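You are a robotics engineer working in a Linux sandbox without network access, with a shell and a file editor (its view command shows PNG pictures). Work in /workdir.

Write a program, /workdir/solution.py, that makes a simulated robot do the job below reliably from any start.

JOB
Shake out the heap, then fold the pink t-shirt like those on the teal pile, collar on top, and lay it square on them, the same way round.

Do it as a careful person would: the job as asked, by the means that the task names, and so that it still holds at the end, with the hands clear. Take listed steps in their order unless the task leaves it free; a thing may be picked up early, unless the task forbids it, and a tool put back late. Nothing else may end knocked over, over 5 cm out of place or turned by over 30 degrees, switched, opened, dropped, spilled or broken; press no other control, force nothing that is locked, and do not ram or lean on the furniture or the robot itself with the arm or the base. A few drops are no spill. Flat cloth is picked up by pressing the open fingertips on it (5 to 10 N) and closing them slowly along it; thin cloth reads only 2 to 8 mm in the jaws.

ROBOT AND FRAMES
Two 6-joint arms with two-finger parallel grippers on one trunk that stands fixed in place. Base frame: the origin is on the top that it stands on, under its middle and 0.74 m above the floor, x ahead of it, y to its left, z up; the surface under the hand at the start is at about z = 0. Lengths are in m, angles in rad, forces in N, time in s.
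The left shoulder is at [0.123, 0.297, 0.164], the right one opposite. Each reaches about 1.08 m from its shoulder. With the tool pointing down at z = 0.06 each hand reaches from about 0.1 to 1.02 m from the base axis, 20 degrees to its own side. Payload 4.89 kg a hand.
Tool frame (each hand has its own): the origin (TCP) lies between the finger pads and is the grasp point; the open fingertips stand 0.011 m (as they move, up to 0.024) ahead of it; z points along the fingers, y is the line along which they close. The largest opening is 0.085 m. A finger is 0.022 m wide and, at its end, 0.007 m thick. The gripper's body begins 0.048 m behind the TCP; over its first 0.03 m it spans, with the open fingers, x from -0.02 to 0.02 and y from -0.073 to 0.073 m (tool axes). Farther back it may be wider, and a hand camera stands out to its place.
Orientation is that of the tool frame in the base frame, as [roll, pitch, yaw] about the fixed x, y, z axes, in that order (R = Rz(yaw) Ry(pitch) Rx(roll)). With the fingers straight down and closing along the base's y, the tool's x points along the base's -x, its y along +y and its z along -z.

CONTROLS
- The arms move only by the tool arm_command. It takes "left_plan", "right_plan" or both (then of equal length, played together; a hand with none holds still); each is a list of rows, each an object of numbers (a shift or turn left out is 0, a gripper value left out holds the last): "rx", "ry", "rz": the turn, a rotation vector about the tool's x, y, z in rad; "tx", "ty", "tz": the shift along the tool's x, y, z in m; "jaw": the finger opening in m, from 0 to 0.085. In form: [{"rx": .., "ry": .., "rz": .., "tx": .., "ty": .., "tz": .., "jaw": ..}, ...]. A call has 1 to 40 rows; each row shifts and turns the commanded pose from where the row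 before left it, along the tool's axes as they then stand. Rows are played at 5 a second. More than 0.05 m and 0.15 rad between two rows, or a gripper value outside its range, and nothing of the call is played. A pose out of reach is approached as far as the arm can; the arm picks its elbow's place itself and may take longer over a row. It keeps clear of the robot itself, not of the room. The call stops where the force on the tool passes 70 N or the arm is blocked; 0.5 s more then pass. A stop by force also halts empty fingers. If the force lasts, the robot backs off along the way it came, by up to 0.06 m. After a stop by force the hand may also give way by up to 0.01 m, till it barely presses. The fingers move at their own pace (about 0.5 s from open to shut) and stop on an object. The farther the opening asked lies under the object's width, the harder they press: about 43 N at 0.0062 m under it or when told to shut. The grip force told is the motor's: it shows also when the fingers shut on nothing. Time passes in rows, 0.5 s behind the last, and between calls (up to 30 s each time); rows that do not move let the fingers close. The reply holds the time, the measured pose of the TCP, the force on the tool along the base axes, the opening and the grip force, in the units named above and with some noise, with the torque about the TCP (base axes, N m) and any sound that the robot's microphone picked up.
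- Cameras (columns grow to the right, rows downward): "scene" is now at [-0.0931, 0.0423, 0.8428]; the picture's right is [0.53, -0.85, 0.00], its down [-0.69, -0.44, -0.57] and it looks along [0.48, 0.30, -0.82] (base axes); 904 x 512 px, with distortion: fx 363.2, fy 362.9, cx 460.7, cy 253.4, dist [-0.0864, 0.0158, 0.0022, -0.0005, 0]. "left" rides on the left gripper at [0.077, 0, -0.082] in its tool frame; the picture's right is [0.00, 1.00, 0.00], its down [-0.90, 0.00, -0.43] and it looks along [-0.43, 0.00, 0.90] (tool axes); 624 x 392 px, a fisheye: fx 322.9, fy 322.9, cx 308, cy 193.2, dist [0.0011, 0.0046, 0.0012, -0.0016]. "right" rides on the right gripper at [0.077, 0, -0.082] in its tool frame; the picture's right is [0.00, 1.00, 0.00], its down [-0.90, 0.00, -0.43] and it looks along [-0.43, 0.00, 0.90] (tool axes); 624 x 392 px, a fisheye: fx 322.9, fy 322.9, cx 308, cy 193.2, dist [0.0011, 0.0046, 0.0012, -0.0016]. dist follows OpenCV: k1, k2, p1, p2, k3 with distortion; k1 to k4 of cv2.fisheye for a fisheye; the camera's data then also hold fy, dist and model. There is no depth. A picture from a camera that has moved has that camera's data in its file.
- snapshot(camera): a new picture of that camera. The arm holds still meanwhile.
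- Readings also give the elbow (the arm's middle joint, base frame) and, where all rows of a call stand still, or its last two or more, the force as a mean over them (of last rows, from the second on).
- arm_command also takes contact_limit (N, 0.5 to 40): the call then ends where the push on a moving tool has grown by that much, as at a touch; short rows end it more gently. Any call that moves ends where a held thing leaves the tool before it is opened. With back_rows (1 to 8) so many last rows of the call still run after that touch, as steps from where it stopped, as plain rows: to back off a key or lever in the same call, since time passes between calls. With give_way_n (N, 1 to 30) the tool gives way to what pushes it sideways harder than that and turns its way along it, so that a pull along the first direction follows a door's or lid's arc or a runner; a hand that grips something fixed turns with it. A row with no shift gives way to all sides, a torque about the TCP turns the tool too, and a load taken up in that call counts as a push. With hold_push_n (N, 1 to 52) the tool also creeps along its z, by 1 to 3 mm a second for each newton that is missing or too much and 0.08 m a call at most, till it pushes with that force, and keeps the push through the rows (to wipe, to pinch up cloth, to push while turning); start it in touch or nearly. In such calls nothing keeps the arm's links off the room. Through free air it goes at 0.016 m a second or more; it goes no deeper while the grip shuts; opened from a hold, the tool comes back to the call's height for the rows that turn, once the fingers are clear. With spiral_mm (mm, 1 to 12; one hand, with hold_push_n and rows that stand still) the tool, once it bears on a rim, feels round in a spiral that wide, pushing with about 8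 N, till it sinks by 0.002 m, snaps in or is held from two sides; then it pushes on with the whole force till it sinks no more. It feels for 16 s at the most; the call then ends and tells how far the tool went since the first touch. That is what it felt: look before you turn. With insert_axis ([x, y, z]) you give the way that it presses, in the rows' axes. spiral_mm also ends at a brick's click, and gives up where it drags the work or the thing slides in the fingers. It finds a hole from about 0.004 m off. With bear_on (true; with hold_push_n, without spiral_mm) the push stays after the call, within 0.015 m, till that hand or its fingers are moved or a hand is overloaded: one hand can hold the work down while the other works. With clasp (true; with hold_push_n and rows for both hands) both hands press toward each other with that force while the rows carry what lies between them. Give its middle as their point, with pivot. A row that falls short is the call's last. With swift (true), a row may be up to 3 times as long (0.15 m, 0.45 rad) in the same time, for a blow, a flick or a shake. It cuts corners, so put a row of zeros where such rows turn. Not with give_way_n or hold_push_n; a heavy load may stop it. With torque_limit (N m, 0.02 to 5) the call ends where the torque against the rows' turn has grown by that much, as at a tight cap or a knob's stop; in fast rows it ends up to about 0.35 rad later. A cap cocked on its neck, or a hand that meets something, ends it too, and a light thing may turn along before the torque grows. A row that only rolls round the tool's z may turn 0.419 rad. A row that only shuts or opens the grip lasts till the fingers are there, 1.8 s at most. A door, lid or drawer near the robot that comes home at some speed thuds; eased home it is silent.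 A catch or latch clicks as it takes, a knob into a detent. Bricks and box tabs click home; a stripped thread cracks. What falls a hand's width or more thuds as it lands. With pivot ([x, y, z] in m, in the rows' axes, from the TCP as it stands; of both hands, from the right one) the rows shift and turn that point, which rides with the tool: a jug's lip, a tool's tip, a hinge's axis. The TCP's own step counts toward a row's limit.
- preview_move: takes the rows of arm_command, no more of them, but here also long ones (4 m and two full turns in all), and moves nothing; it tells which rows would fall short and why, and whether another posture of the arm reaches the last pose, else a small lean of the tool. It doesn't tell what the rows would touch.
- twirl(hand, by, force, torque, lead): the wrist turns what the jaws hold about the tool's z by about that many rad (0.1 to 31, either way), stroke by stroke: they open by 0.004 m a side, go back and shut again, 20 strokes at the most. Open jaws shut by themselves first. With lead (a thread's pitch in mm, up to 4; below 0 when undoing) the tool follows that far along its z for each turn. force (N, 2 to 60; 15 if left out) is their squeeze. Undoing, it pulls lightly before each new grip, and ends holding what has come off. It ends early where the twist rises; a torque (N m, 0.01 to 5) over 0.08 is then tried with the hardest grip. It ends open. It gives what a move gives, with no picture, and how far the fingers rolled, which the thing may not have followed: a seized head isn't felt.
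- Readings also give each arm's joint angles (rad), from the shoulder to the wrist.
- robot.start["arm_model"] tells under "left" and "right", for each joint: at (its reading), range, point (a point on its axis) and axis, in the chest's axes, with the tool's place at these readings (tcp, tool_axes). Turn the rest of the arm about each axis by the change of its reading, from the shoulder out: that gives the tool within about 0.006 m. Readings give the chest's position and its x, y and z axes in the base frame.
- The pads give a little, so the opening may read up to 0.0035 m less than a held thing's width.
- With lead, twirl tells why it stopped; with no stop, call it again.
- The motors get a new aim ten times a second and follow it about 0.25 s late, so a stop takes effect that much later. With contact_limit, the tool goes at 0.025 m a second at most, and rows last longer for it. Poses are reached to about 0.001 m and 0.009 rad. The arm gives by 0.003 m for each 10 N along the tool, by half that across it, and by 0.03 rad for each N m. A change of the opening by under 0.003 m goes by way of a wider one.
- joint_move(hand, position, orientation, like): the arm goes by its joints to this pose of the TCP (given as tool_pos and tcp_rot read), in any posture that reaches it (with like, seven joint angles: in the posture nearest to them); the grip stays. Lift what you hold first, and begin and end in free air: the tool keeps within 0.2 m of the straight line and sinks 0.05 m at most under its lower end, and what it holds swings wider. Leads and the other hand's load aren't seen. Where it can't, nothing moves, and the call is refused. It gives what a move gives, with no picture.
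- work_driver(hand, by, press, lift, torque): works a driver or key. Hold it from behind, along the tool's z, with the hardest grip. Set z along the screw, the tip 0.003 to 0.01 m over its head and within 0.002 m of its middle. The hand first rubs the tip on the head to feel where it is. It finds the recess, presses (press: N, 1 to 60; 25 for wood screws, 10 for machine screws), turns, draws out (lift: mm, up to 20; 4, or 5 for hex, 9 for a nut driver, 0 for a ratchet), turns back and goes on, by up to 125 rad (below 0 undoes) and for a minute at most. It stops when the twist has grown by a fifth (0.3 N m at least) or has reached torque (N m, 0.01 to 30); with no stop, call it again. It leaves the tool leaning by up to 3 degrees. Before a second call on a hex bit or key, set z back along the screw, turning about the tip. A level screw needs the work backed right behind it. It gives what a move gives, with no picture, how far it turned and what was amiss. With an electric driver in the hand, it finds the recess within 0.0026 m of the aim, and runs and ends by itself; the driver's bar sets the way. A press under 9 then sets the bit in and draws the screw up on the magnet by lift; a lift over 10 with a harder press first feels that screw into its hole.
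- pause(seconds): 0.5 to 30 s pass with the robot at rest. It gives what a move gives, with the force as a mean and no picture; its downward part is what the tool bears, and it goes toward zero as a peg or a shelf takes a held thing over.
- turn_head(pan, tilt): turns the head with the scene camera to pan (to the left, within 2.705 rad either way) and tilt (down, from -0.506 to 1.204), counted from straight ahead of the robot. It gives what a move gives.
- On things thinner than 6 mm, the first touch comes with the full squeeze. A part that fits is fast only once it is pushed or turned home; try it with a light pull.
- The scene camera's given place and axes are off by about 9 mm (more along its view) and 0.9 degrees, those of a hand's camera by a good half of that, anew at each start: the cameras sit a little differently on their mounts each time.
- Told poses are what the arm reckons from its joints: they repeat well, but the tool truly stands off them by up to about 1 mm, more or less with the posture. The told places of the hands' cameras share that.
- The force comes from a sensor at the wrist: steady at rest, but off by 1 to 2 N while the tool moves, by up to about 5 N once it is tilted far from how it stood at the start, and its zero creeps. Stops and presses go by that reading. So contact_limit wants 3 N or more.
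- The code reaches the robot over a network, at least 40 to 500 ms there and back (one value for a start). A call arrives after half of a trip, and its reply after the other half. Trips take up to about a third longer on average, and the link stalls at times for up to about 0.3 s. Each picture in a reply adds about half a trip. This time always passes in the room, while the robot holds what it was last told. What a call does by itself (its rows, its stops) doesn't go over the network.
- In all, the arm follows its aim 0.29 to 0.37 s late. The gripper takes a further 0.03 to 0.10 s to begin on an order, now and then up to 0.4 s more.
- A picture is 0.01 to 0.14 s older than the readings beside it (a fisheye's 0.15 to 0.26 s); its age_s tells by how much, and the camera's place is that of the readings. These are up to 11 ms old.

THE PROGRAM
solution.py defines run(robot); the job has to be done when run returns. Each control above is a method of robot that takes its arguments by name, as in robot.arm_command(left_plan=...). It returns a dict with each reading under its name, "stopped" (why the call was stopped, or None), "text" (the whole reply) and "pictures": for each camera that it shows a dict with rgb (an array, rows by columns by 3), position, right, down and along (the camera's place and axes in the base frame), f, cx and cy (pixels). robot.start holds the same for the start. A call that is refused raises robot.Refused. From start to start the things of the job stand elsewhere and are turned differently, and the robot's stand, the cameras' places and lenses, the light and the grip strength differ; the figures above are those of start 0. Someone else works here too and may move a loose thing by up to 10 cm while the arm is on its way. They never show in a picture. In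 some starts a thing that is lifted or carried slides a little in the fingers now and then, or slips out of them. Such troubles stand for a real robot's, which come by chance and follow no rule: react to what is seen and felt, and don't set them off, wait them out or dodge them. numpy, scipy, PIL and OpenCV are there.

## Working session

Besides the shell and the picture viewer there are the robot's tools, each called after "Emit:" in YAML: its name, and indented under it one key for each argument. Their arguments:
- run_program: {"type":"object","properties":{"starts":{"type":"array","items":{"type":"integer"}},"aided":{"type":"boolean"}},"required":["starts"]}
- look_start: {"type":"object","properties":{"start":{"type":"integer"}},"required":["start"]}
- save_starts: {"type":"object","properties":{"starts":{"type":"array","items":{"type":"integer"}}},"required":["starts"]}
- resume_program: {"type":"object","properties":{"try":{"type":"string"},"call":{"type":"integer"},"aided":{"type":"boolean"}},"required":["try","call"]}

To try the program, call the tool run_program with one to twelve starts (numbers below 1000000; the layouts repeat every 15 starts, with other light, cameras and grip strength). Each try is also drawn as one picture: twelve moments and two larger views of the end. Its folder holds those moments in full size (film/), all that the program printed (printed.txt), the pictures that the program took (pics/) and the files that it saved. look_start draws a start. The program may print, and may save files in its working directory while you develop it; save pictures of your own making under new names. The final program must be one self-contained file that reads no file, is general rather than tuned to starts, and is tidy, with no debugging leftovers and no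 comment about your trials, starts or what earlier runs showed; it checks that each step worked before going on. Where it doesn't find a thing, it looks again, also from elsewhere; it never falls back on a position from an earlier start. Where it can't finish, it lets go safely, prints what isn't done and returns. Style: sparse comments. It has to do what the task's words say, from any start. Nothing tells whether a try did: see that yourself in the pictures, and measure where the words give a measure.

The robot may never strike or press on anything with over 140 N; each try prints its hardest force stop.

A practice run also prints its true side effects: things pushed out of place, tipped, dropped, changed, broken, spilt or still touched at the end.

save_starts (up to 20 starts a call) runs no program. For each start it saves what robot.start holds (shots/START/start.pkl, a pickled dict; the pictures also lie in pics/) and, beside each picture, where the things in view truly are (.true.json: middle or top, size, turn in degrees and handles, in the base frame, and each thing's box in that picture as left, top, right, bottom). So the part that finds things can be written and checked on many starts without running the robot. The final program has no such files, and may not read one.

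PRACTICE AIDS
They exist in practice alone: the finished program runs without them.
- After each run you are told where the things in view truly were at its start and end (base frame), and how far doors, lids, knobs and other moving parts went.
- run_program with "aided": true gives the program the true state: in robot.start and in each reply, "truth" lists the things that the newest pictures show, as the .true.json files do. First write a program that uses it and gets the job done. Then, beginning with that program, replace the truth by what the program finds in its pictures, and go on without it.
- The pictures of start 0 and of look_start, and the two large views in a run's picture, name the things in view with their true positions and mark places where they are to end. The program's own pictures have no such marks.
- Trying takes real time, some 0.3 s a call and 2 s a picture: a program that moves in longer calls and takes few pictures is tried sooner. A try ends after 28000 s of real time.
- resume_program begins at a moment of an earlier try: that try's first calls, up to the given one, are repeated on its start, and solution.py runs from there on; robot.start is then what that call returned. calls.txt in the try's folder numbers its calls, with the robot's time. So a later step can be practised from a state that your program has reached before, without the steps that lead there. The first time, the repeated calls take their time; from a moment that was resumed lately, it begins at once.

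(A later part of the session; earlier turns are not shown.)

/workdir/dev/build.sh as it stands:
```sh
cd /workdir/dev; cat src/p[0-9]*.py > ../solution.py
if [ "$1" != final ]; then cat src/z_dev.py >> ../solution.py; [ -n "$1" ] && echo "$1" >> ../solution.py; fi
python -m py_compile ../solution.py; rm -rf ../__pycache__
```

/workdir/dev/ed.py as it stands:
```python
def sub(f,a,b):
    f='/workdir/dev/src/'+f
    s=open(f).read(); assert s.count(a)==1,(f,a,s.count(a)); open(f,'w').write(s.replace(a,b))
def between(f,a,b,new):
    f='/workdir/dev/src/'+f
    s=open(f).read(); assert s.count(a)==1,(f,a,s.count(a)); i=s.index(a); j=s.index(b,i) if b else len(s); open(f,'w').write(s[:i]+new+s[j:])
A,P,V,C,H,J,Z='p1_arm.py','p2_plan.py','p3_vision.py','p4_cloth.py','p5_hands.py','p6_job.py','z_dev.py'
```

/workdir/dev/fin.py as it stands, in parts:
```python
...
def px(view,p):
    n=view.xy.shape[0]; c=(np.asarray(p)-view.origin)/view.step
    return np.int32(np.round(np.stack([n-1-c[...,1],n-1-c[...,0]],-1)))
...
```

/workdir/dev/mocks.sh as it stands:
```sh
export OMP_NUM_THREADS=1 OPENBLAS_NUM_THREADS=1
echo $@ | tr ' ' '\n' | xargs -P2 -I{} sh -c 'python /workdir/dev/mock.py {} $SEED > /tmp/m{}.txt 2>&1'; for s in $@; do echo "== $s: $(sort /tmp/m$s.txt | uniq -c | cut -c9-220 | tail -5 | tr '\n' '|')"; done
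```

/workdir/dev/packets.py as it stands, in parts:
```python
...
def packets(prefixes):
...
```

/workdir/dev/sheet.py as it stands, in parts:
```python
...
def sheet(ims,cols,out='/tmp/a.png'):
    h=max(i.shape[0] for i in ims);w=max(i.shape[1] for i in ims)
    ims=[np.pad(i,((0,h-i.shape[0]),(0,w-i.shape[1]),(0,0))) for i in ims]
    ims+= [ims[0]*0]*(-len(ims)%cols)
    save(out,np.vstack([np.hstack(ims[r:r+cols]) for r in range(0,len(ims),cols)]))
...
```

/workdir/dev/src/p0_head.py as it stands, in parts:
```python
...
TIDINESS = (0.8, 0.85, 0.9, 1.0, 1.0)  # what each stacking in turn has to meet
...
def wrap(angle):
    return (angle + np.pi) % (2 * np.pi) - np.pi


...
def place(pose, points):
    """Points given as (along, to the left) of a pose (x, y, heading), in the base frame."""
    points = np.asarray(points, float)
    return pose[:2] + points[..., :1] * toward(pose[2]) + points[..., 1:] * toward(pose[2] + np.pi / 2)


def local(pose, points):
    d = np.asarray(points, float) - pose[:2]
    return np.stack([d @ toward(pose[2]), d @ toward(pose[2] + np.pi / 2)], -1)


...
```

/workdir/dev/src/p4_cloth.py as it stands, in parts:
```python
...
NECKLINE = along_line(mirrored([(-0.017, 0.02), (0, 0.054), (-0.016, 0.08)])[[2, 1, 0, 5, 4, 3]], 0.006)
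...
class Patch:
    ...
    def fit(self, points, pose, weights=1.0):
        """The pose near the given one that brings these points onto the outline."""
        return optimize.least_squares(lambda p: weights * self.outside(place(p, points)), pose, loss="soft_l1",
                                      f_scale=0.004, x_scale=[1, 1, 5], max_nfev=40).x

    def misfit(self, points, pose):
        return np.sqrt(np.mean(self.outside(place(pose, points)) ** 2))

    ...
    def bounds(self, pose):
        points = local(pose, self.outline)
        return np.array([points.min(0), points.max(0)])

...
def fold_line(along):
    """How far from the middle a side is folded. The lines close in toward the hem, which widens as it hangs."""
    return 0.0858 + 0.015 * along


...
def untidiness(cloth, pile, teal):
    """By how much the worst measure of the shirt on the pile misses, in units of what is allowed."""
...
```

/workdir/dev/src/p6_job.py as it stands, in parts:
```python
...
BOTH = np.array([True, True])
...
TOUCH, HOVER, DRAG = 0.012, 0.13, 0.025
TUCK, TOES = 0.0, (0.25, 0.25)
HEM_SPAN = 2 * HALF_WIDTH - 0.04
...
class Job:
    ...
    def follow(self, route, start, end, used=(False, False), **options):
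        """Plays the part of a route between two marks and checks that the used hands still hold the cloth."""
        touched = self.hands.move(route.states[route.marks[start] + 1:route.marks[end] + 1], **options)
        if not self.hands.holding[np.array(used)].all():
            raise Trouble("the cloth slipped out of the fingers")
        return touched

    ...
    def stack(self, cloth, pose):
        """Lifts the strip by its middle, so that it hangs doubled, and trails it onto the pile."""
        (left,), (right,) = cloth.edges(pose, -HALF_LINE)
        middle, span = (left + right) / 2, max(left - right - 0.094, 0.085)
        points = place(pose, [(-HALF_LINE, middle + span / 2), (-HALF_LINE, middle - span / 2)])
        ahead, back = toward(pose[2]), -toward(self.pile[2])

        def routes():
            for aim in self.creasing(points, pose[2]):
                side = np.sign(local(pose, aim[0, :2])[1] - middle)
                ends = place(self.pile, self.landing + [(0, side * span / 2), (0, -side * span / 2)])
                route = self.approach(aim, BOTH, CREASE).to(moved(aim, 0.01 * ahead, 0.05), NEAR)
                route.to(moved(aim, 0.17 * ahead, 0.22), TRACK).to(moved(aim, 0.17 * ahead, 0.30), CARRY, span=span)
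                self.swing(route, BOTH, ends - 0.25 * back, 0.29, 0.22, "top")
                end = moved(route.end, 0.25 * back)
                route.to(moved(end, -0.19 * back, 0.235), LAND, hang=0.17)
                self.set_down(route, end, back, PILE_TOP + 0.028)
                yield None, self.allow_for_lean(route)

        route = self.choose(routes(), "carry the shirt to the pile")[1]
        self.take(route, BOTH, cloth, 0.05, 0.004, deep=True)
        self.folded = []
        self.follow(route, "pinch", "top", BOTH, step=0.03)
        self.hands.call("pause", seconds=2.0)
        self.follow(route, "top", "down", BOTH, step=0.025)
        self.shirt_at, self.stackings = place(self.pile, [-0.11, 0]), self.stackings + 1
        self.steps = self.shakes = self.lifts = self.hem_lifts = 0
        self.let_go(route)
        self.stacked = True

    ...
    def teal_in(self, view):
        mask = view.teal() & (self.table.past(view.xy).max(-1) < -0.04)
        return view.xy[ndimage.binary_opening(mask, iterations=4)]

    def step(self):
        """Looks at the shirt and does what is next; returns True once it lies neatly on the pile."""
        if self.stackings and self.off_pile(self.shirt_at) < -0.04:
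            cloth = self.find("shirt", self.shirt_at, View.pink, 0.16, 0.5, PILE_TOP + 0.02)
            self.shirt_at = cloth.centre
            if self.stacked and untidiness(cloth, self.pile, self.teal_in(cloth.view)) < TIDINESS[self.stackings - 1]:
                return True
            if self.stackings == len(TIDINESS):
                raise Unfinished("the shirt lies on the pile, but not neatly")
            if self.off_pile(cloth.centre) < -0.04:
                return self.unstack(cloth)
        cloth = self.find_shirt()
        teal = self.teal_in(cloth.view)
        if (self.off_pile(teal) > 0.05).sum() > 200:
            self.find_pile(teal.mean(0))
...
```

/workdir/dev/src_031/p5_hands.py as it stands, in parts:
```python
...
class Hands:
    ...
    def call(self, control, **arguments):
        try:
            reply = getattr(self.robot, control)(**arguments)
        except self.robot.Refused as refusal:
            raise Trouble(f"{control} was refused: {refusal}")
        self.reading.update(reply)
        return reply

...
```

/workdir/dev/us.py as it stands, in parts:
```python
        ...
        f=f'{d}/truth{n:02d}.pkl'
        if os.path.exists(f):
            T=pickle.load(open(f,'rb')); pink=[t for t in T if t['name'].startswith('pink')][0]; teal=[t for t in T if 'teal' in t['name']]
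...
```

```bash
cd /workdir/dev; cat > /tmp/e.py <<'EOF'
from ed import *
sub(J,'''        self.follow(route, "pinch", "top", BOTH, step=0.03)
        self.hands.call("pause", seconds=2.0)
        self.follow(route, "top", "down", BOTH, step=0.025)''','''        if SINGLE:
            self.follow(route, "pinch", "down", BOTH, step=0.047)
        else:
            self.follow(route, "pinch", "top", BOTH, step=0.047)
            self.follow(route, "top", "down", BOTH, step=0.032)''')
sub(J,'TUCK, TOES = 0.0, (0.25, 0.25)','TUCK, TOES, SINGLE, MID, SLOPE = 0.0, (0.25, 0.25), False, 0.0825, 0.015')
sub(C,'return 0.0858 + 0.015 * along','return MID + SLOPE * (along + 0.22)')
sub(J,'''            if self.stacked and untidiness(cloth, self.pile, self.teal_in(cloth.view)) < TIDINESS[self.stackings - 1]:
''','''            if self.stacked and self.lies_neatly(cloth):
''')
sub(J,'''    def step(self):
''','''    def lies_neatly(self, cloth):
        """Whether the shirt on the pile is tidy and keeps off the arms' square feet."""
        clear = abs(cloth.outline[:, None] - self.hands.bases).max(-1).min() > 0.083
        return untidiness(cloth, self.pile, self.teal_in(cloth.view)) < TIDINESS[self.stackings - 1] and clear

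    def step(self):
''')
EOF
python - < /tmp/e.py; FACE=0 STEPS=12 sh mocks.sh 1 7
sh build.sh "STEPS = 12; TIDINESS = (99,); VARIANTS = {n + 15 * k: v for n in (151, 154, 161, 162) for k, v in enumerate([dict(SINGLE=False, MID=0.0835, SLOPE=-0.012, TOES=(0.4, 0.4)), dict(SINGLE=True, MID=0.0835, SLOPE=-0.012, TOES=(0.4, 0.4)), dict(SINGLE=True)])}"
```

```text
== 1: 1 cpu 17 lifts 0|The shirt lies folded on the pile.|
== 7: 7 cpu 16 lifts 0|The shirt lies folded on the pile.|
```

Emit:
run_program:
  starts: [151,166,181,154,169,184,161,176,191,162,177,192]
  aided: true

```text
start 151: the program ran to its end; ended at 281 s after 132 calls; force stops 0; side effects: none; picture: runs/033_start151/film.png
truly, at the start (base frame, m): pink t-shirt middle [0.323, 0.31, 0.032], its own corners (two of the hem, then the upper outer ends) [[0.238, 0.319, 0.002], [0.317, 0.316, 0.001], [0.342, 0.201, 0.001], [0.29, 0.397, 0.001]], the middle of its top edge [0.402, 0.258, 0.002], 21% lying open; stick pin leaflet middle [0.574, 0.815, 0.353], turned -90.0 degrees; charm display leaflet middle [0.574, 0.815, 0.053], turned -90.0 degrees
truly, at the end (base frame, m): pink t-shirt middle [0.091, -0.206, 0.053], its own corners (two of the hem, then the upper outer ends) [[0.2, -0.213, 0.046], [0.123, -0.355, 0.009], [0.135, -0.2, 0.064], [0.113, -0.248, 0.047]], the middle of its top edge [0.197, -0.232, 0.044], 30% lying open; folded teal t-shirt middle [0.104, -0.208, 0.031], turned -110.0 degrees; folded teal t-shirt middle [0.113, -0.205, 0.01], turned -112.0 degrees
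Not done: the shirt lies on the pile, but not neatly

start 166: the program ran to its end; ended at 230 s after 131 calls; force stops 0; side effects: none; picture: runs/033_start166/film.png
truly, at the start (base frame, m): pink t-shirt middle [0.323, 0.31, 0.032], its own corners (two of the hem, then the upper outer ends) [[0.238, 0.319, 0.002], [0.317, 0.316, 0.001], [0.342, 0.201, 0.001], [0.29, 0.397, 0.001]], the middle of its top edge [0.402, 0.258, 0.002], 21% lying open; stick pin leaflet middle [0.574, 0.815, 0.353], turned -90.0 degrees; charm display leaflet middle [0.574, 0.815, 0.053], turned -90.0 degrees
truly, at the end (base frame, m): pink t-shirt middle [0.101, -0.206, 0.054], its own corners (two of the hem, then the upper outer ends) [[0.219, -0.174, 0.047], [0.152, -0.342, 0.041], [0.161, -0.212, 0.056], [0.117, -0.234, 0.053]], the middle of its top edge [0.211, -0.244, 0.043], 30% lying open; folded teal t-shirt middle [0.104, -0.208, 0.031], turned -110.0 degrees
The shirt lies folded on the pile.

start 181: the program ran to its end; ended at 258 s after 131 calls; force stops 0; side effects: none; picture: runs/033_start181/film.png
truly, at the start (base frame, m): pink t-shirt middle [0.323, 0.31, 0.032], its own corners (two of the hem, then the upper outer ends) [[0.238, 0.319, 0.002], [0.317, 0.316, 0.001], [0.342, 0.201, 0.001], [0.29, 0.397, 0.001]], the middle of its top edge [0.402, 0.258, 0.002], 21% lying open; stick pin leaflet middle [0.574, 0.815, 0.353], turned -90.0 degrees; charm display leaflet middle [0.574, 0.815, 0.053], turned -90.0 degrees
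truly, at the end (base frame, m): pink t-shirt middle [0.097, -0.207, 0.056], its own corners (two of the hem, then the upper outer ends) [[0.185, -0.205, 0.063], [0.154, -0.302, 0.046], [0.16, -0.206, 0.065], [0.124, -0.25, 0.053]], the middle of its top edge [0.2, -0.239, 0.044], 28% lying open; folded teal t-shirt middle [0.104, -0.208, 0.031], turned -110.0 degrees; folded teal t-shirt middle [0.113, -0.205, 0.01], turned -112.0 degrees
The shirt lies folded on the pile.

start 154: the program ran to its end; ended at 251 s after 138 calls; force stops 0; side effects: none; picture: runs/033_start154/film.png
truly, at the start (base frame, m): pink t-shirt middle [0.382, 0.395, 0.032], its own corners (two of the hem, then the upper outer ends) [[0.298, 0.376, 0.002], [0.374, 0.398, 0.002], [0.435, 0.298, 0.001], [0.322, 0.466, 0.001]], the middle of its top edge [0.473, 0.371, 0.002], 21% lying open; stick pin leaflet middle [0.574, 0.815, 0.353], turned -90.0 degrees; charm display leaflet middle [0.574, 0.815, 0.053], turned -90.0 degrees
truly, at the end (base frame, m): pink t-shirt middle [0.096, -0.206, 0.061], its own corners (two of the hem, then the upper outer ends) [[0.16, -0.193, 0.049], [0.157, -0.265, 0.051], [0.14, -0.194, 0.075], [0.102, -0.212, 0.066]], the middle of its top edge [0.197, -0.188, 0.043], 26% lying open; folded teal t-shirt middle [0.112, -0.207, 0.031], turned -87.0 degrees; folded teal t-shirt middle [0.123, -0.201, 0.01], turned -90.0 degrees
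The shirt lies folded on the pile.

start 169: the program ran to its end; ended at 229 s after 139 calls; force stops 0; side effects: none; picture: runs/033_start169/film.png
truly, at the start (base frame, m): pink t-shirt middle [0.382, 0.395, 0.032], its own corners (two of the hem, then the upper outer ends) [[0.298, 0.376, 0.002], [0.374, 0.398, 0.002], [0.435, 0.298, 0.001], [0.322, 0.466, 0.001]], the middle of its top edge [0.473, 0.371, 0.002], 21% lying open; stick pin leaflet middle [0.574, 0.815, 0.353], turned -90.0 degrees
truly, at the end (base frame, m): pink t-shirt middle [0.103, -0.212, 0.056], its own corners (two of the hem, then the upper outer ends) [[0.168, -0.152, 0.065], [0.182, -0.288, 0.043], [0.171, -0.201, 0.047], [0.144, -0.221, 0.051]], the middle of its top edge [0.213, -0.202, 0.043], 29% lying open; folded teal t-shirt middle [0.112, -0.207, 0.031], turned -87.0 degrees; folded teal t-shirt middle [0.123, -0.201, 0.01], turned -90.0 degrees
The shirt lies folded on the pile.

start 184: the program ran to its end; ended at 223 s after 137 calls; force stops 0; side effects: none; picture: runs/033_start184/film.png
truly, at the start (base frame, m): pink t-shirt middle [0.382, 0.395, 0.032], its own corners (two of the hem, then the upper outer ends) [[0.298, 0.376, 0.002], [0.374, 0.398, 0.002], [0.435, 0.298, 0.001], [0.322, 0.466, 0.001]], the middle of its top edge [0.473, 0.371, 0.002], 21% lying open; stick pin leaflet middle [0.574, 0.815, 0.353], turned -90.0 degrees
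truly, at the end (base frame, m): pink t-shirt middle [0.109, -0.212, 0.055], its own corners (two of the hem, then the upper outer ends) [[0.19, -0.16, 0.069], [0.186, -0.324, 0.023], [0.171, -0.195, 0.053], [0.146, -0.222, 0.054]], the middle of its top edge [0.214, -0.202, 0.046], 29% lying open; folded teal t-shirt middle [0.112, -0.207, 0.031], turned -87.0 degrees; folded teal t-shirt middle [0.123, -0.201, 0.01], turned -90.0 degrees
The shirt lies folded on the pile.

start 161: the program ran to its end; ended at 265 s after 131 calls; force stops 0; side effects: none; picture: runs/033_start161/film.png
truly, at the start (base frame, m): pink t-shirt middle [0.587, -0.486, 0.032], its own corners (two of the hem, then the upper outer ends) [[0.661, -0.441, 0.002], [0.596, -0.486, 0.002], [0.506, -0.41, 0.001], [0.667, -0.534, 0.001]], the middle of its top edge [0.493, -0.492, 0.002], 21% lying open; stick pin leaflet middle [0.666, -0.982, 0.353], turned 135.0 degrees; folded teal t-shirt middle [0.263, 0.037, 0.031], turned 105.0 degrees
truly, at the end (base frame, m): pink t-shirt middle [0.273, 0.043, 0.056], its own corners (two of the hem, then the upper outer ends) [[0.196, -0.047, 0.064], [0.158, 0.123, 0.043], [0.221, 0.018, 0.064], [0.239, 0.053, 0.046]], the middle of its top edge [0.172, 0.016, 0.045], 28% lying open; folded teal t-shirt middle [0.263, 0.037, 0.031], turned 105.0 degrees; folded teal t-shirt middle [0.259, 0.029, 0.01], turned 102.0 degrees
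The shirt lies folded on the pile.

start 176: the program ran to its end; ended at 223 s after 127 calls; force stops 0; side effects: none; picture: runs/033_start176/film.png
truly, at the start (base frame, m): pink t-shirt middle [0.587, -0.486, 0.032], its own corners (two of the hem, then the upper outer ends) [[0.661, -0.441, 0.002], [0.596, -0.486, 0.002], [0.506, -0.41, 0.001], [0.667, -0.534, 0.001]], the middle of its top edge [0.493, -0.492, 0.002], 21% lying open; folded teal t-shirt middle [0.263, 0.037, 0.031], turned 105.0 degrees; folded teal t-shirt middle [0.259, 0.029, 0.01], turned 102.0 degrees
truly, at the end (base frame, m): pink t-shirt middle [0.271, 0.039, 0.056], its own corners (two of the hem, then the upper outer ends) [[0.183, -0.034, 0.046], [0.168, 0.1, 0.049], [0.212, 0.002, 0.058], [0.224, 0.042, 0.047]], the middle of its top edge [0.17, 0.026, 0.043], 28% lying open; folded teal t-shirt middle [0.263, 0.037, 0.031], turned 105.0 degrees; folded teal t-shirt middle [0.259, 0.029, 0.01], turned 102.0 degrees
The shirt lies folded on the pile.

start 191: the program ran to its end; ended at 252 s after 126 calls; force stops 0; side effects: none; picture: runs/033_start191/film.png
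truly, at the start (base frame, m): pink t-shirt middle [0.587, -0.486, 0.032], its own corners (two of the hem, then the upper outer ends) [[0.661, -0.441, 0.002], [0.596, -0.486, 0.002], [0.506, -0.41, 0.001], [0.667, -0.534, 0.001]], the middle of its top edge [0.493, -0.492, 0.002], 21% lying open; folded teal t-shirt middle [0.263, 0.037, 0.031], turned 105.0 degrees; folded teal t-shirt middle [0.259, 0.029, 0.01], turned 102.0 degrees; stick pin leaflet middle [0.666, -0.982, 0.353], turned 135.0 degrees
truly, at the end (base frame, m): pink t-shirt middle [0.269, 0.034, 0.057], its own corners (two of the hem, then the upper outer ends) [[0.187, -0.009, 0.047], [0.182, 0.06, 0.05], [0.218, 0.018, 0.07], [0.231, 0.01, 0.053]], the middle of its top edge [0.161, 0.015, 0.043], 29% lying open; folded teal t-shirt middle [0.263, 0.037, 0.031], turned 105.0 degrees; folded teal t-shirt middle [0.259, 0.029, 0.01], turned 102.0 degrees
The shirt lies folded on the pile.

start 162: the program ran to its end; ended at 225 s after 128 calls; force stops 0; side effects: none; picture: runs/033_start162/film.png
truly, at the start (base frame, m): pink t-shirt middle [0.459, -0.504, 0.032], its own corners (two of the hem, then the upper outer ends) [[0.526, -0.45, 0.002], [0.468, -0.504, 0.002], [0.369, -0.441, 0.001], [0.544, -0.541, 0.001]], the middle of its top edge [0.367, -0.523, 0.002], 20% lying open; folded teal t-shirt middle [0.274, 0.032, 0.031], turned 148.0 degrees; folded teal t-shirt middle [0.275, 0.016, 0.01], turned 145.0 degrees
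truly, at the end (base frame, m): pink t-shirt middle [0.274, 0.037, 0.058], its own corners (two of the hem, then the upper outer ends) [[0.241, -0.043, 0.057], [0.204, -0.012, 0.06], [0.277, -0.032, 0.072], [0.224, 0.026, 0.066]], the middle of its top edge [0.212, -0.048, 0.043], 27% lying open; folded teal t-shirt middle [0.274, 0.032, 0.031], turned 148.0 degrees; folded teal t-shirt middle [0.275, 0.016, 0.01], turned 145.0 degrees
The shirt lies folded on the pile.

start 177: the program ran to its end; ended at 228 s after 131 calls; force stops 0; side effects: none; picture: runs/033_start177/film.png
truly, at the start (base frame, m): pink t-shirt middle [0.459, -0.504, 0.032], its own corners (two of the hem, then the upper outer ends) [[0.526, -0.45, 0.002], [0.468, -0.504, 0.002], [0.369, -0.441, 0.001], [0.544, -0.541, 0.001]], the middle of its top edge [0.367, -0.523, 0.002], 20% lying open; folded teal t-shirt middle [0.274, 0.032, 0.031], turned 148.0 degrees; folded teal t-shirt middle [0.275, 0.016, 0.01], turned 145.0 degrees
truly, at the end (base frame, m): pink t-shirt middle [0.278, 0.035, 0.056], its own corners (two of the hem, then the upper outer ends) [[0.275, -0.096, 0.049], [0.13, 0.026, 0.046], [0.291, -0.02, 0.064], [0.237, 0.031, 0.047]], the middle of its top edge [0.232, -0.059, 0.043], 28% lying open; folded teal t-shirt middle [0.274, 0.032, 0.031], turned 148.0 degrees; folded teal t-shirt middle [0.275, 0.016, 0.01], turned 145.0 degrees
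The shirt lies folded on the pile.

start 192: the program ran to its end; ended at 232 s after 129 calls; force stops 0; side effects: none; picture: runs/033_start192/film.png
truly, at the start (base frame, m): pink t-shirt middle [0.459, -0.504, 0.032], its own corners (two of the hem, then the upper outer ends) [[0.526, -0.45, 0.002], [0.468, -0.504, 0.002], [0.369, -0.441, 0.001], [0.544, -0.541, 0.001]], the middle of its top edge [0.367, -0.523, 0.002], 20% lying open; folded teal t-shirt middle [0.274, 0.032, 0.031], turned 148.0 degrees; folded teal t-shirt middle [0.275, 0.016, 0.01], turned 145.0 degrees
truly, at the end (base frame, m): pink t-shirt middle [0.277, 0.039, 0.057], its own corners (two of the hem, then the upper outer ends) [[0.253, -0.058, 0.049], [0.197, 0.0, 0.046], [0.277, -0.011, 0.068], [0.231, 0.012, 0.051]], the middle of its top edge [0.214, -0.054, 0.043], 27% lying open; folded teal t-shirt middle [0.274, 0.032, 0.031], turned 148.0 degrees; folded teal t-shirt middle [0.275, 0.016, 0.01], turned 145.0 degrees
The shirt lies folded on the pile.
```

```bash
cd /workdir/dev; python sm.py 033; python hang.py 033; LO=0 python us.py 033 2>&1 | cut -c1-220
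```

```text
033_151: #1 #2 m12.0 CORNERS (2.4,5.2) s0.48 #3 #4 m2.7 HEM (6.4,7.2) s0.26 #5 m0.4 SIDE (6.4,7.6) #6 m0.4 SIDE (6.4,7.2) #7 m0.3 #8 STACK (8.4,6.8) #9 U1.37
033_154: #1 #2 m12.2 CORNERS (2.4,3.1) s0.42 #3 #4 m2.7 HEM (4.4,2.7) (4.1,4.1) s0.27 #5 m0.5 SIDE (4.4,4.1) #6 m0.6 SIDE (4.4,3.1) #7 m0.7 #8 STACK (7.1,6.5) #9 U0.60
033_161: #1 #2 m12.1 CORNERS (2.1,6.3) s0.40 #3 #4 m2.6 HEM (3.6,3.9) s0.27 #5 m0.7 SIDE (5.1,3.6) #6 m0.6 SIDE (4.8,5.7) #7 m0.4 #8 STACK (7.2,7.5) #9 U1.04
033_162: #1 #2 m11.9 CORNERS (6.0,2.4) s0.42 #3 #4 m2.6 HEM (3.6,3.6) s0.26 #5 m0.6 SIDE (4.0,5.2) #6 m0.6 SIDE (5.2,5.2) #7 m0.3 #8 STACK (7.2,8.0) #9 U0.62
033_166: #1 #2 m12.0 CORNERS (4.4,2.1) s0.40 #3 #4 m2.8 HEM (4.4,4.0) s0.27 #5 m0.6 SIDE (4.8,5.7) #6 m0.6 SIDE (4.4,5.7) #7 m0.4 #8 STACK (6.7,6.3) #9 U1.14
033_169: #1 #2 m12.2 CORNERS (2.7,1.9) s0.41 #3 #4 m2.8 HEM (4.3,4.3) s0.26 #5 m0.6 SIDE (5.7,5.7) #6 m0.6 SIDE (5.1,6.5) #7 m0.6 #8 STACK (8.1,8.1) #9 U0.86
033_176: #1 #2 m12.1 CORNERS (2.7,3.5) s0.40 #3 #4 m2.9 HEM (4.3,4.1) s0.26 #5 m0.6 SIDE (5.7,5.1) #6 m0.5 SIDE (6.5,4.9) #7 m0.4 #8 STACK (7.6,8.4) #9 U1.73
033_177: #1 #2 m11.9 CORNERS (2.4,3.2) s0.42 #3 #4 m2.7 HEM (4.3,5.3) s0.28 #5 m0.6 SIDE (6.7,6.0) #6 m0.4 SIDE (6.0,8.4) #7 m0.2 #8 STACK (8.4,6.7) #9 U1.62
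033_181: #1 #2 m12.0 CORNERS (2.0,5.2) s0.42 #3 #4 m2.6 HEM (3.6,4.0) s0.26 #5 m0.6 SIDE (4.8,4.4) #6 m0.7 SIDE (4.4,5.2) #7 m0.4 #8 STACK (6.8,7.2) #9 U1.06
033_184: #1 #2 m12.1 CORNERS (2.8,2.3) s0.41 #3 #4 m2.8 HEM (3.2,4.8) (4.8,4.8) s0.26 #5 m0.7 SIDE (3.2,4.8) #6 m0.8 SIDE (4.8,5.3) #7 m0.4 #8 STACK (6.9,7.1) #9 U1.50
033_191: #1 #2 m12.2 CORNERS (3.6,3.2) s0.40 #3 #4 m2.8 HEM (4.8,4.8) s0.26 #5 m0.6 SIDE (6.0,6.0) #6 m0.6 SIDE (3.2,4.8) #7 m0.5 #8 STACK (7.2,6.4) #9 U1.02
033_192: #1 #2 m12.3 CORNERS (3.0,3.0) s0.41 #3 #4 m3.0 HEM (4.1,4.8) s0.26 #5 m0.7 SIDE (5.2,5.6) #6 m1.1 SIDE (4.4,4.8) #7 m0.5 #8 STACK (8.1,5.2) #9 U0.77
033/151: 9 U1.36 T 10.6 rows ['21', '20'] packet fold/mid/collar [179. 203. 218.] strip collar/mid/hem [168. 176. 179.] flare 49
033/154: 9 U0.60 T  8.6 rows ['19', '15'] packet fold/mid/collar [169. 178. 166.] strip collar/mid/hem [159. 173. 179.] flare 7
033/161: 9 U1.04 T 10.7 rows ['30', '13'] packet fold/mid/collar [175. 203. 211.] strip collar/mid/hem [171. 178. 187.] flare 40
033/162: 9 U0.61 T  8.9 rows ['24', '13'] packet fold/mid/collar [168. 188. 197.] strip collar/mid/hem [172. 175. 178.] flare 25
033/166: 9 U1.13 T 10.2 rows ['40', '3'] packet fold/mid/collar [182. 200. 213.] strip collar/mid/hem [172. 179. 186.] flare 41
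033/169: 9 U0.85 T 11.5 rows ['40', '9'] packet fold/mid/collar [175. 195. 203.] strip collar/mid/hem [167. 176. 180.] flare 36
033/176: 9 U1.73 T  8.1 rows ['36'] packet fold/mid/collar [172. 203. 224.] strip collar/mid/hem [162. 172. 171.] flare 62
033/177: 9 U1.62 T  6.8 rows ['30'] packet fold/mid/collar [168. 212. 223.] strip collar/mid/hem [171. 172. 184.] flare 52
033/181: 9 U1.05 T 10.6 rows ['40', '3'] packet fold/mid/collar [169. 201. 210.] strip collar/mid/hem [181. 172. 160.] flare 29
033/184: 9 U1.49 T  7.7 rows ['35'] packet fold/mid/collar [171. 207. 217.] strip collar/mid/hem [176. 168. 172.] flare 41
033/191: 9 U1.02 T 10.1 rows ['40', '2'] packet fold/mid/collar [170. 196. 211.] strip collar/mid/hem [168. 164. 164.] flare 43
033/192: 9 U0.77 T  6.6 rows ['29'] packet fold/mid/collar [157. 184. 189.] strip collar/mid/hem [174. 165. 165.] flare 15
mean [  9.2 171.2 197.6 206.8 170.1 172.3 175.2] sd [ 1.6  5.9  9.4 15.7  5.6  4.6  8.7]
collar width ~ 1,T,strip [38.13  0.91  0.94] corr T 0.09
033/151: 9 U1.36 x -118  107 y -120   97 size  225  218 jut    2   15 corn   38   12   24    1 | W  230  173 y  -17    1 xb -102 -110 neck   96    9
033/154: 9 U0.60 x -116  100 y  -96   87 size  216  183 jut    3    5 corn   17    7   21   13 | W  140  165 y   -1    4 xb -110 -109 neck   86   15
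Traceback (most recent call last):
  File "/workdir/dev/us.py", line 17, in <module>
    top=max(teal,key=lambda t:t['centre'][2]); P=np.r_[top['centre'][:2],np.radians(top['yaw']+90)]
ValueError: max() iterable argument is empty
```

View /tmp/a.png

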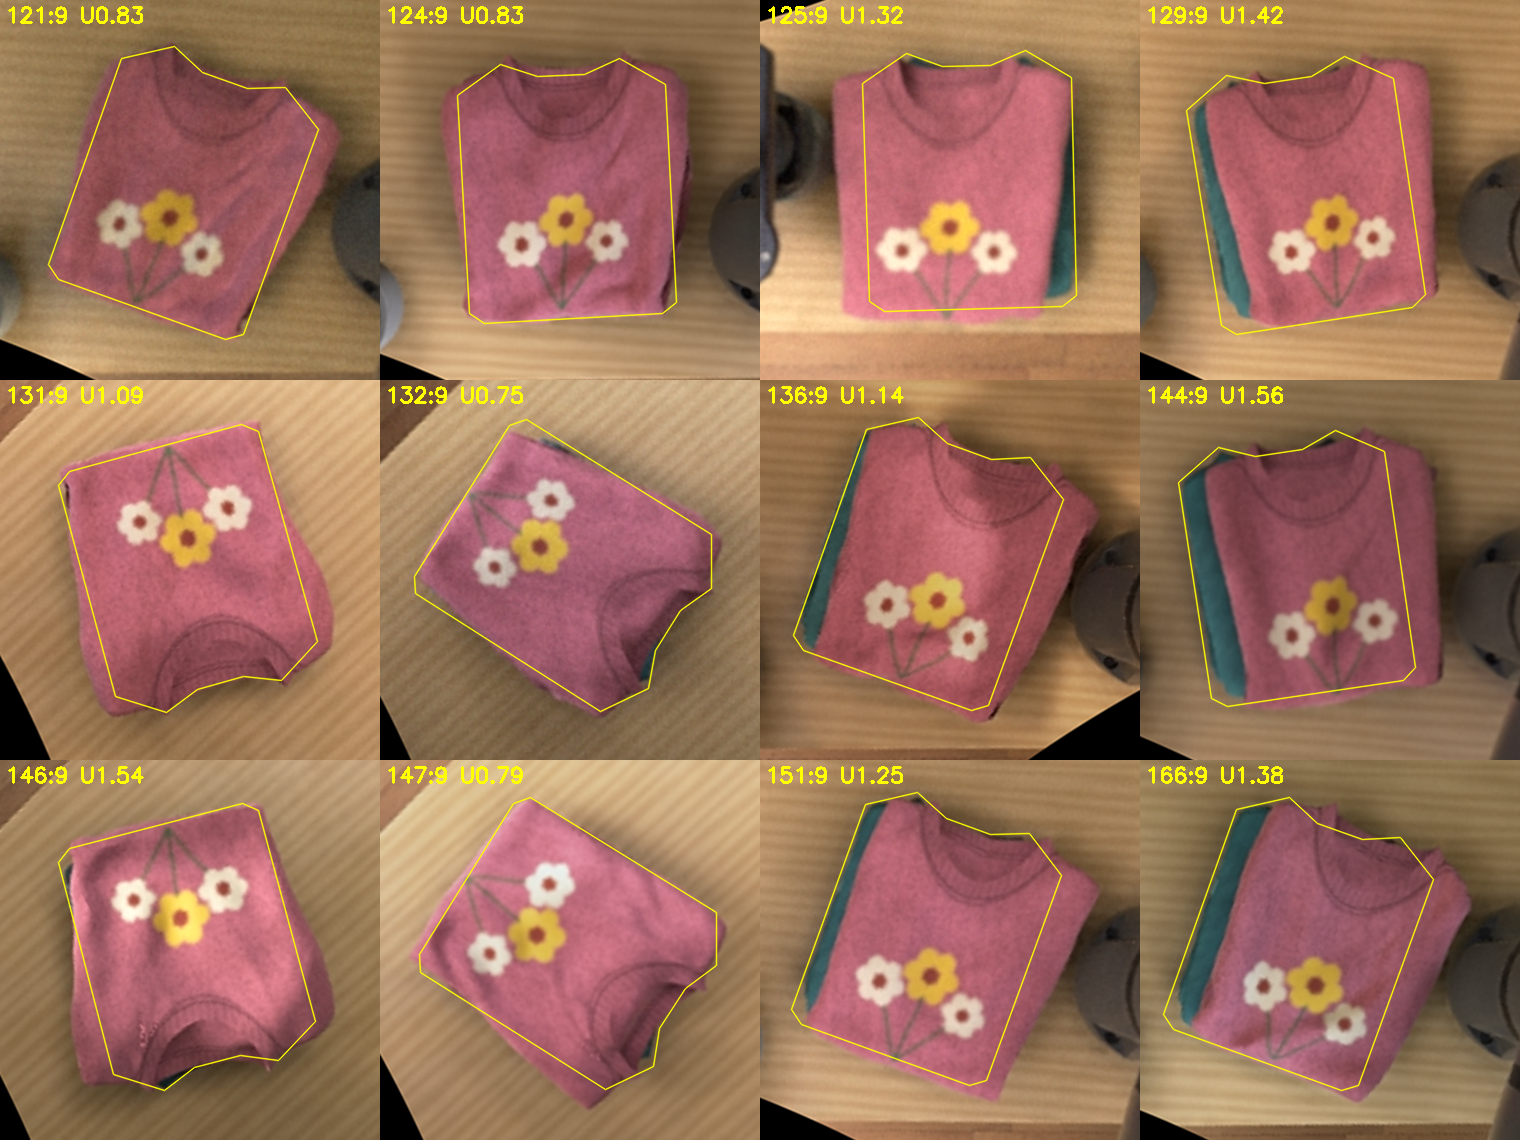

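```bash
cd /workdir/dev; sed -i 's/        if os.path.exists(f):/        if os.path.exists(f) and any("teal" in t["name"] for t in pickle.load(open(f,"rb"))):/' us.py; rm /tmp/a.png; LO=0 python us.py 033 2>&1 | cut -c1-220
```

```text
033/151: 9 U1.36 x -118  107 y -120   97 size  225  218 jut    2   15 corn   38   12   24    1 | W  230  173 y  -17    1 xb -102 -110 neck   96    9
033/154: 9 U0.60 x -116  100 y  -96   87 size  216  183 jut    3    5 corn   17    7   21   13 | W  140  165 y   -1    4 xb -110 -109 neck   86   15
033/161: 9 U1.04 x -124  104 y -113   98 size  229  211 jut    4   13 corn   31   20   16    5
033/162: 9 U0.61 x -109  112 y -101   96 size  221  197 jut    7    5 corn   19   21    3    2 | W  198  162 y   -5   -3 xb -104  -96 neck  101  -10
033/166: 9 U1.13 x -112  118 y -113  100 size  229  213 jut    5   11 corn   28   16   13    4 | W  207  177 y   -6    4 xb -104  -98 neck  113    3
033/169: 9 U0.85 x -117  110 y -110   93 size  226  203 jut    6    4 corn   31   14    6    2 | W  195  171 y   -3   -3 xb  -98 -106 neck  101   -0
033/176: 9 U1.73 x -121  110 y -121  105 size  231  225 jut   11   17 corn   43   28   17    2 | W  222  159 y   -8    9 xb -115  -95 neck   93  -13
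033/177: 9 U1.62 x -113  110 y -123  100 size  222  223 jut    4   14 corn   42   19   17    8 | W  213  154 y  -19    4 xb -104 -100 neck   99   13
033/181: 9 U1.05 x -115  109 y -108  103 size  224  211 jut    8    7 corn   30   20   11    2 | W  193  161 y    7    4 xb -103 -105 neck  101    4
033/184: 9 U1.49 x -113  112 y -120   99 size  225  220 jut    9   12 corn   41   18   13    3 | W  212  165 y  -10   -1 xb  -92 -102 neck  102   -0
033/191: 9 U1.02 x -114  117 y -105  106 size  231  211 jut    6   11 corn   30   25   10    6 | W  205  153 y    4    2 xb -106 -106 neck  104   -5
033/192: 9 U0.77 x -118  109 y  -97   94 size  227  190 jut    5    6 corn   24   24    2    3 | W  189  154 y   -4    0 xb -114  -99 neck  105   -5
```

View /tmp/a.png

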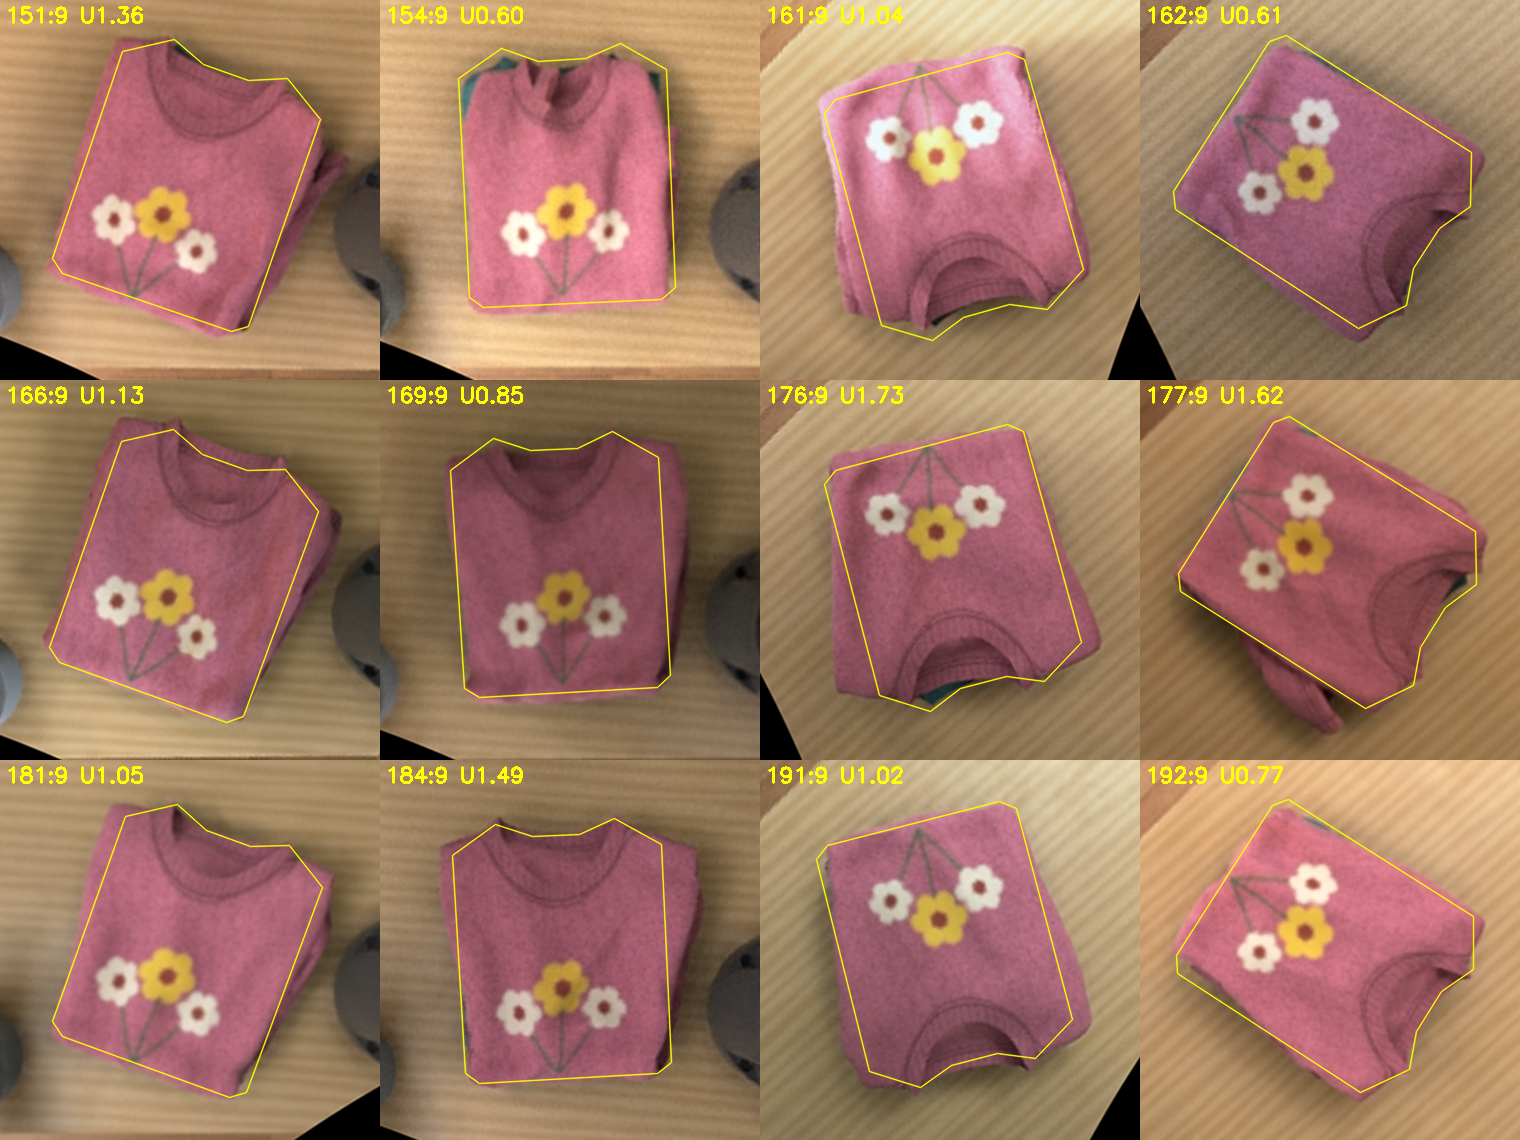

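```bash
cd /workdir/dev; cat > /tmp/e.py <<'EOF'
from ed import *
between(J,'''        if SINGLE:''','''        self.shirt_at, self.stackings''','''        self.follow(route, "pinch", "top", BOTH, step=PACES[0])
        self.follow(route, "top", "down", BOTH, step=PACES[1])
''')
sub(J,'TUCK, TOES, SINGLE, MID, SLOPE = 0.0, (0.25, 0.25), False, 0.0825, 0.015','TUCK, TOES, PACES, MID, SLOPE = 0.0, (0.25, 0.25), (0.03, 0.025), 0.0825, 0.015')
EOF
python - < /tmp/e.py
cat > /tmp/t.py <<'EOF'
import sys; sys.path.insert(0,'/workdir/dev')
from packets import *
rows=[]
for name,P,c,cam in packets(['029','031','032','033']):
    y=local(P,c.centre)[1]; b=c.bounds(P)
    pose=c.fit(NECKLINE,np.r_[place(P,[b[1,0],y]),P[2]])
    m=c.misfit(NECKLINE,pose); off=local(P,pose[:2])[1]-y; ang=np.degrees(wrap(pose[2]-P[2]))
    im=np.ascontiguousarray(np.clip(c.view.rgb,0,255).astype(np.uint8)[::-1,::-1]); im=cv2.resize(im,None,fx=1.5,fy=1.5)
    cv2.polylines(im,[np.int32(px(c.view,place(pose,NECKLINE))*1.5)],False,(255,255,0),1,cv2.LINE_AA)
    rows.append((m,name,f'{m*1000:.1f} off {off*1000:.0f} ang {ang:.0f}',im[50:-50,50:-50]))
rows.sort(key=lambda r:-r[0])
print(' | '.join(r[1]+' '+r[2] for r in rows))
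sheet([lab(r[3],r[1][4:]+' '+r[2][:3]) for r in rows[:24]],6)
EOF
python /tmp/t.py
sh build.sh "STEPS = 12; TIDINESS = (99,); VARIANTS = {n + 15 * k: v for n in (151, 154, 161, 162) for k, v in enumerate([dict(PACES=(0.016, 0.025)), dict(PACES=(0.03, 0.012)), dict(PACES=(0.016, 0.012))])}"
```

```text
033/154:165 5.6 off 6 ang 3 | 033/166:158 4.6 off 10 ang -0 | 032/144:186 4.2 off 4 ang -1 | 031/202:154 4.1 off 0 ang 2 | 031/206:353 4.0 off -3 ang -2 | 032/125:164 3.7 off -8 ang -1 | 031/206:527 3.7 off -4 ang -5 | 029/110:588 3.7 off -2 ang -1 | 031/208:294 3.7 off -9 ang 1 | 031/211:159 3.6 off -14 ang -3 | 031/200:171 3.5 off -2 ang 0 | 031/213:159 3.5 off 4 ang -2 | 032/121:162 3.5 off 5 ang 3 | 031/211:765 3.5 off 17 ang -2 | 032/124:165 3.4 off -7 ang -1 | 031/214:347 3.4 off 1 ang -1 | 029/110:155 3.3 off 1 ang 2 | 031/214:171 3.3 off 12 ang 4 | 032/147:164 3.3 off -12 ang -6 | 029/110:404 3.3 off 5 ang 3 | 031/207:253 3.3 off 6 ang 2 | 033/192:156 3.3 off -2 ang -1 | 032/129:186 3.2 off 1 ang 1 | 029/118:155 3.2 off -0 ang 2 | 032/166:159 3.2 off -7 ang -3 | 029/116:155 3.1 off 3 ang 2 | 029/107:154 3.0 off -3 ang 3 | 031/213:331 3.0 off 8 ang 1 | 033/181:159 3.0 off 5 ang 2 | 029/112:168 2.9 off -2 ang -2 | 031/208:156 2.9 off -7 ang -4 | 029/113:160 2.9 off 13 ang 8 | 033/191:154 2.9 off -10 ang -3 | 031/210:157 2.8 off 3 ang 3 | 031/211:444 2.8 off 2 ang 4 | 031/212:153 2.8 off 0 ang -2 | 033/169:167 2.7 off 11 ang 3 | 029/114:434 2.7 off 12 ang 4 | 031/206:156 2.7 off -3 ang -2 | 029/106:160 2.6 off 5 ang 2 | 029/112:572 2.6 off 9 ang 2 | 033/162:156 2.6 off -7 ang -2 | 029/114:171 2.6 off -4 ang 2 | 031/206:685 2.5 off -0 ang -2 | 029/119:156 2.5 off 0 ang 2 | 031/204:160 2.5 off 0 ang 1 | 032/146:159 2.4 off -9 ang -3 | 029/106:498 2.4 off 4 ang 0 | 031/213:495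 2.4 off -5 ang -2 | 033/184:164 2.4 off 3 ang -2 | 032/136:160 2.3 off -2 ang 0 | 033/151:161 2.3 off 11 ang -1 | 031/209:155 2.3 off 7 ang 2 | 031/206:513 2.2 off 4 ang -0 | 032/151:162 2.2 off 9 ang 1 | 032/132:161 2.2 off -6 ang -3 | 029/112:395 2.2 off -6 ang -3 | 029/108:164 2.2 off -3 ang 0 | 033/176:153 2.2 off -13 ang -7 | 031/211:611 2.2 off 14 ang 2 | 029/115:165 2.1 off 1 ang -3 | 033/161:161 2.1 off 2 ang -3 | 032/131:158 2.1 off 2 ang -0 | 029/106:336 2.0 off 12 ang 1 | 029/115:424 2.0 off 8 ang -2 | 031/208:279 2.0 off 2 ang 5 | 031/207:423 1.9 off 1 ang 1 | 029/111:180 1.8 off 4 ang 4 | 029/115:612 1.8 off 0 ang -3 | 033/177:158 1.5 off 19 ang 3
```

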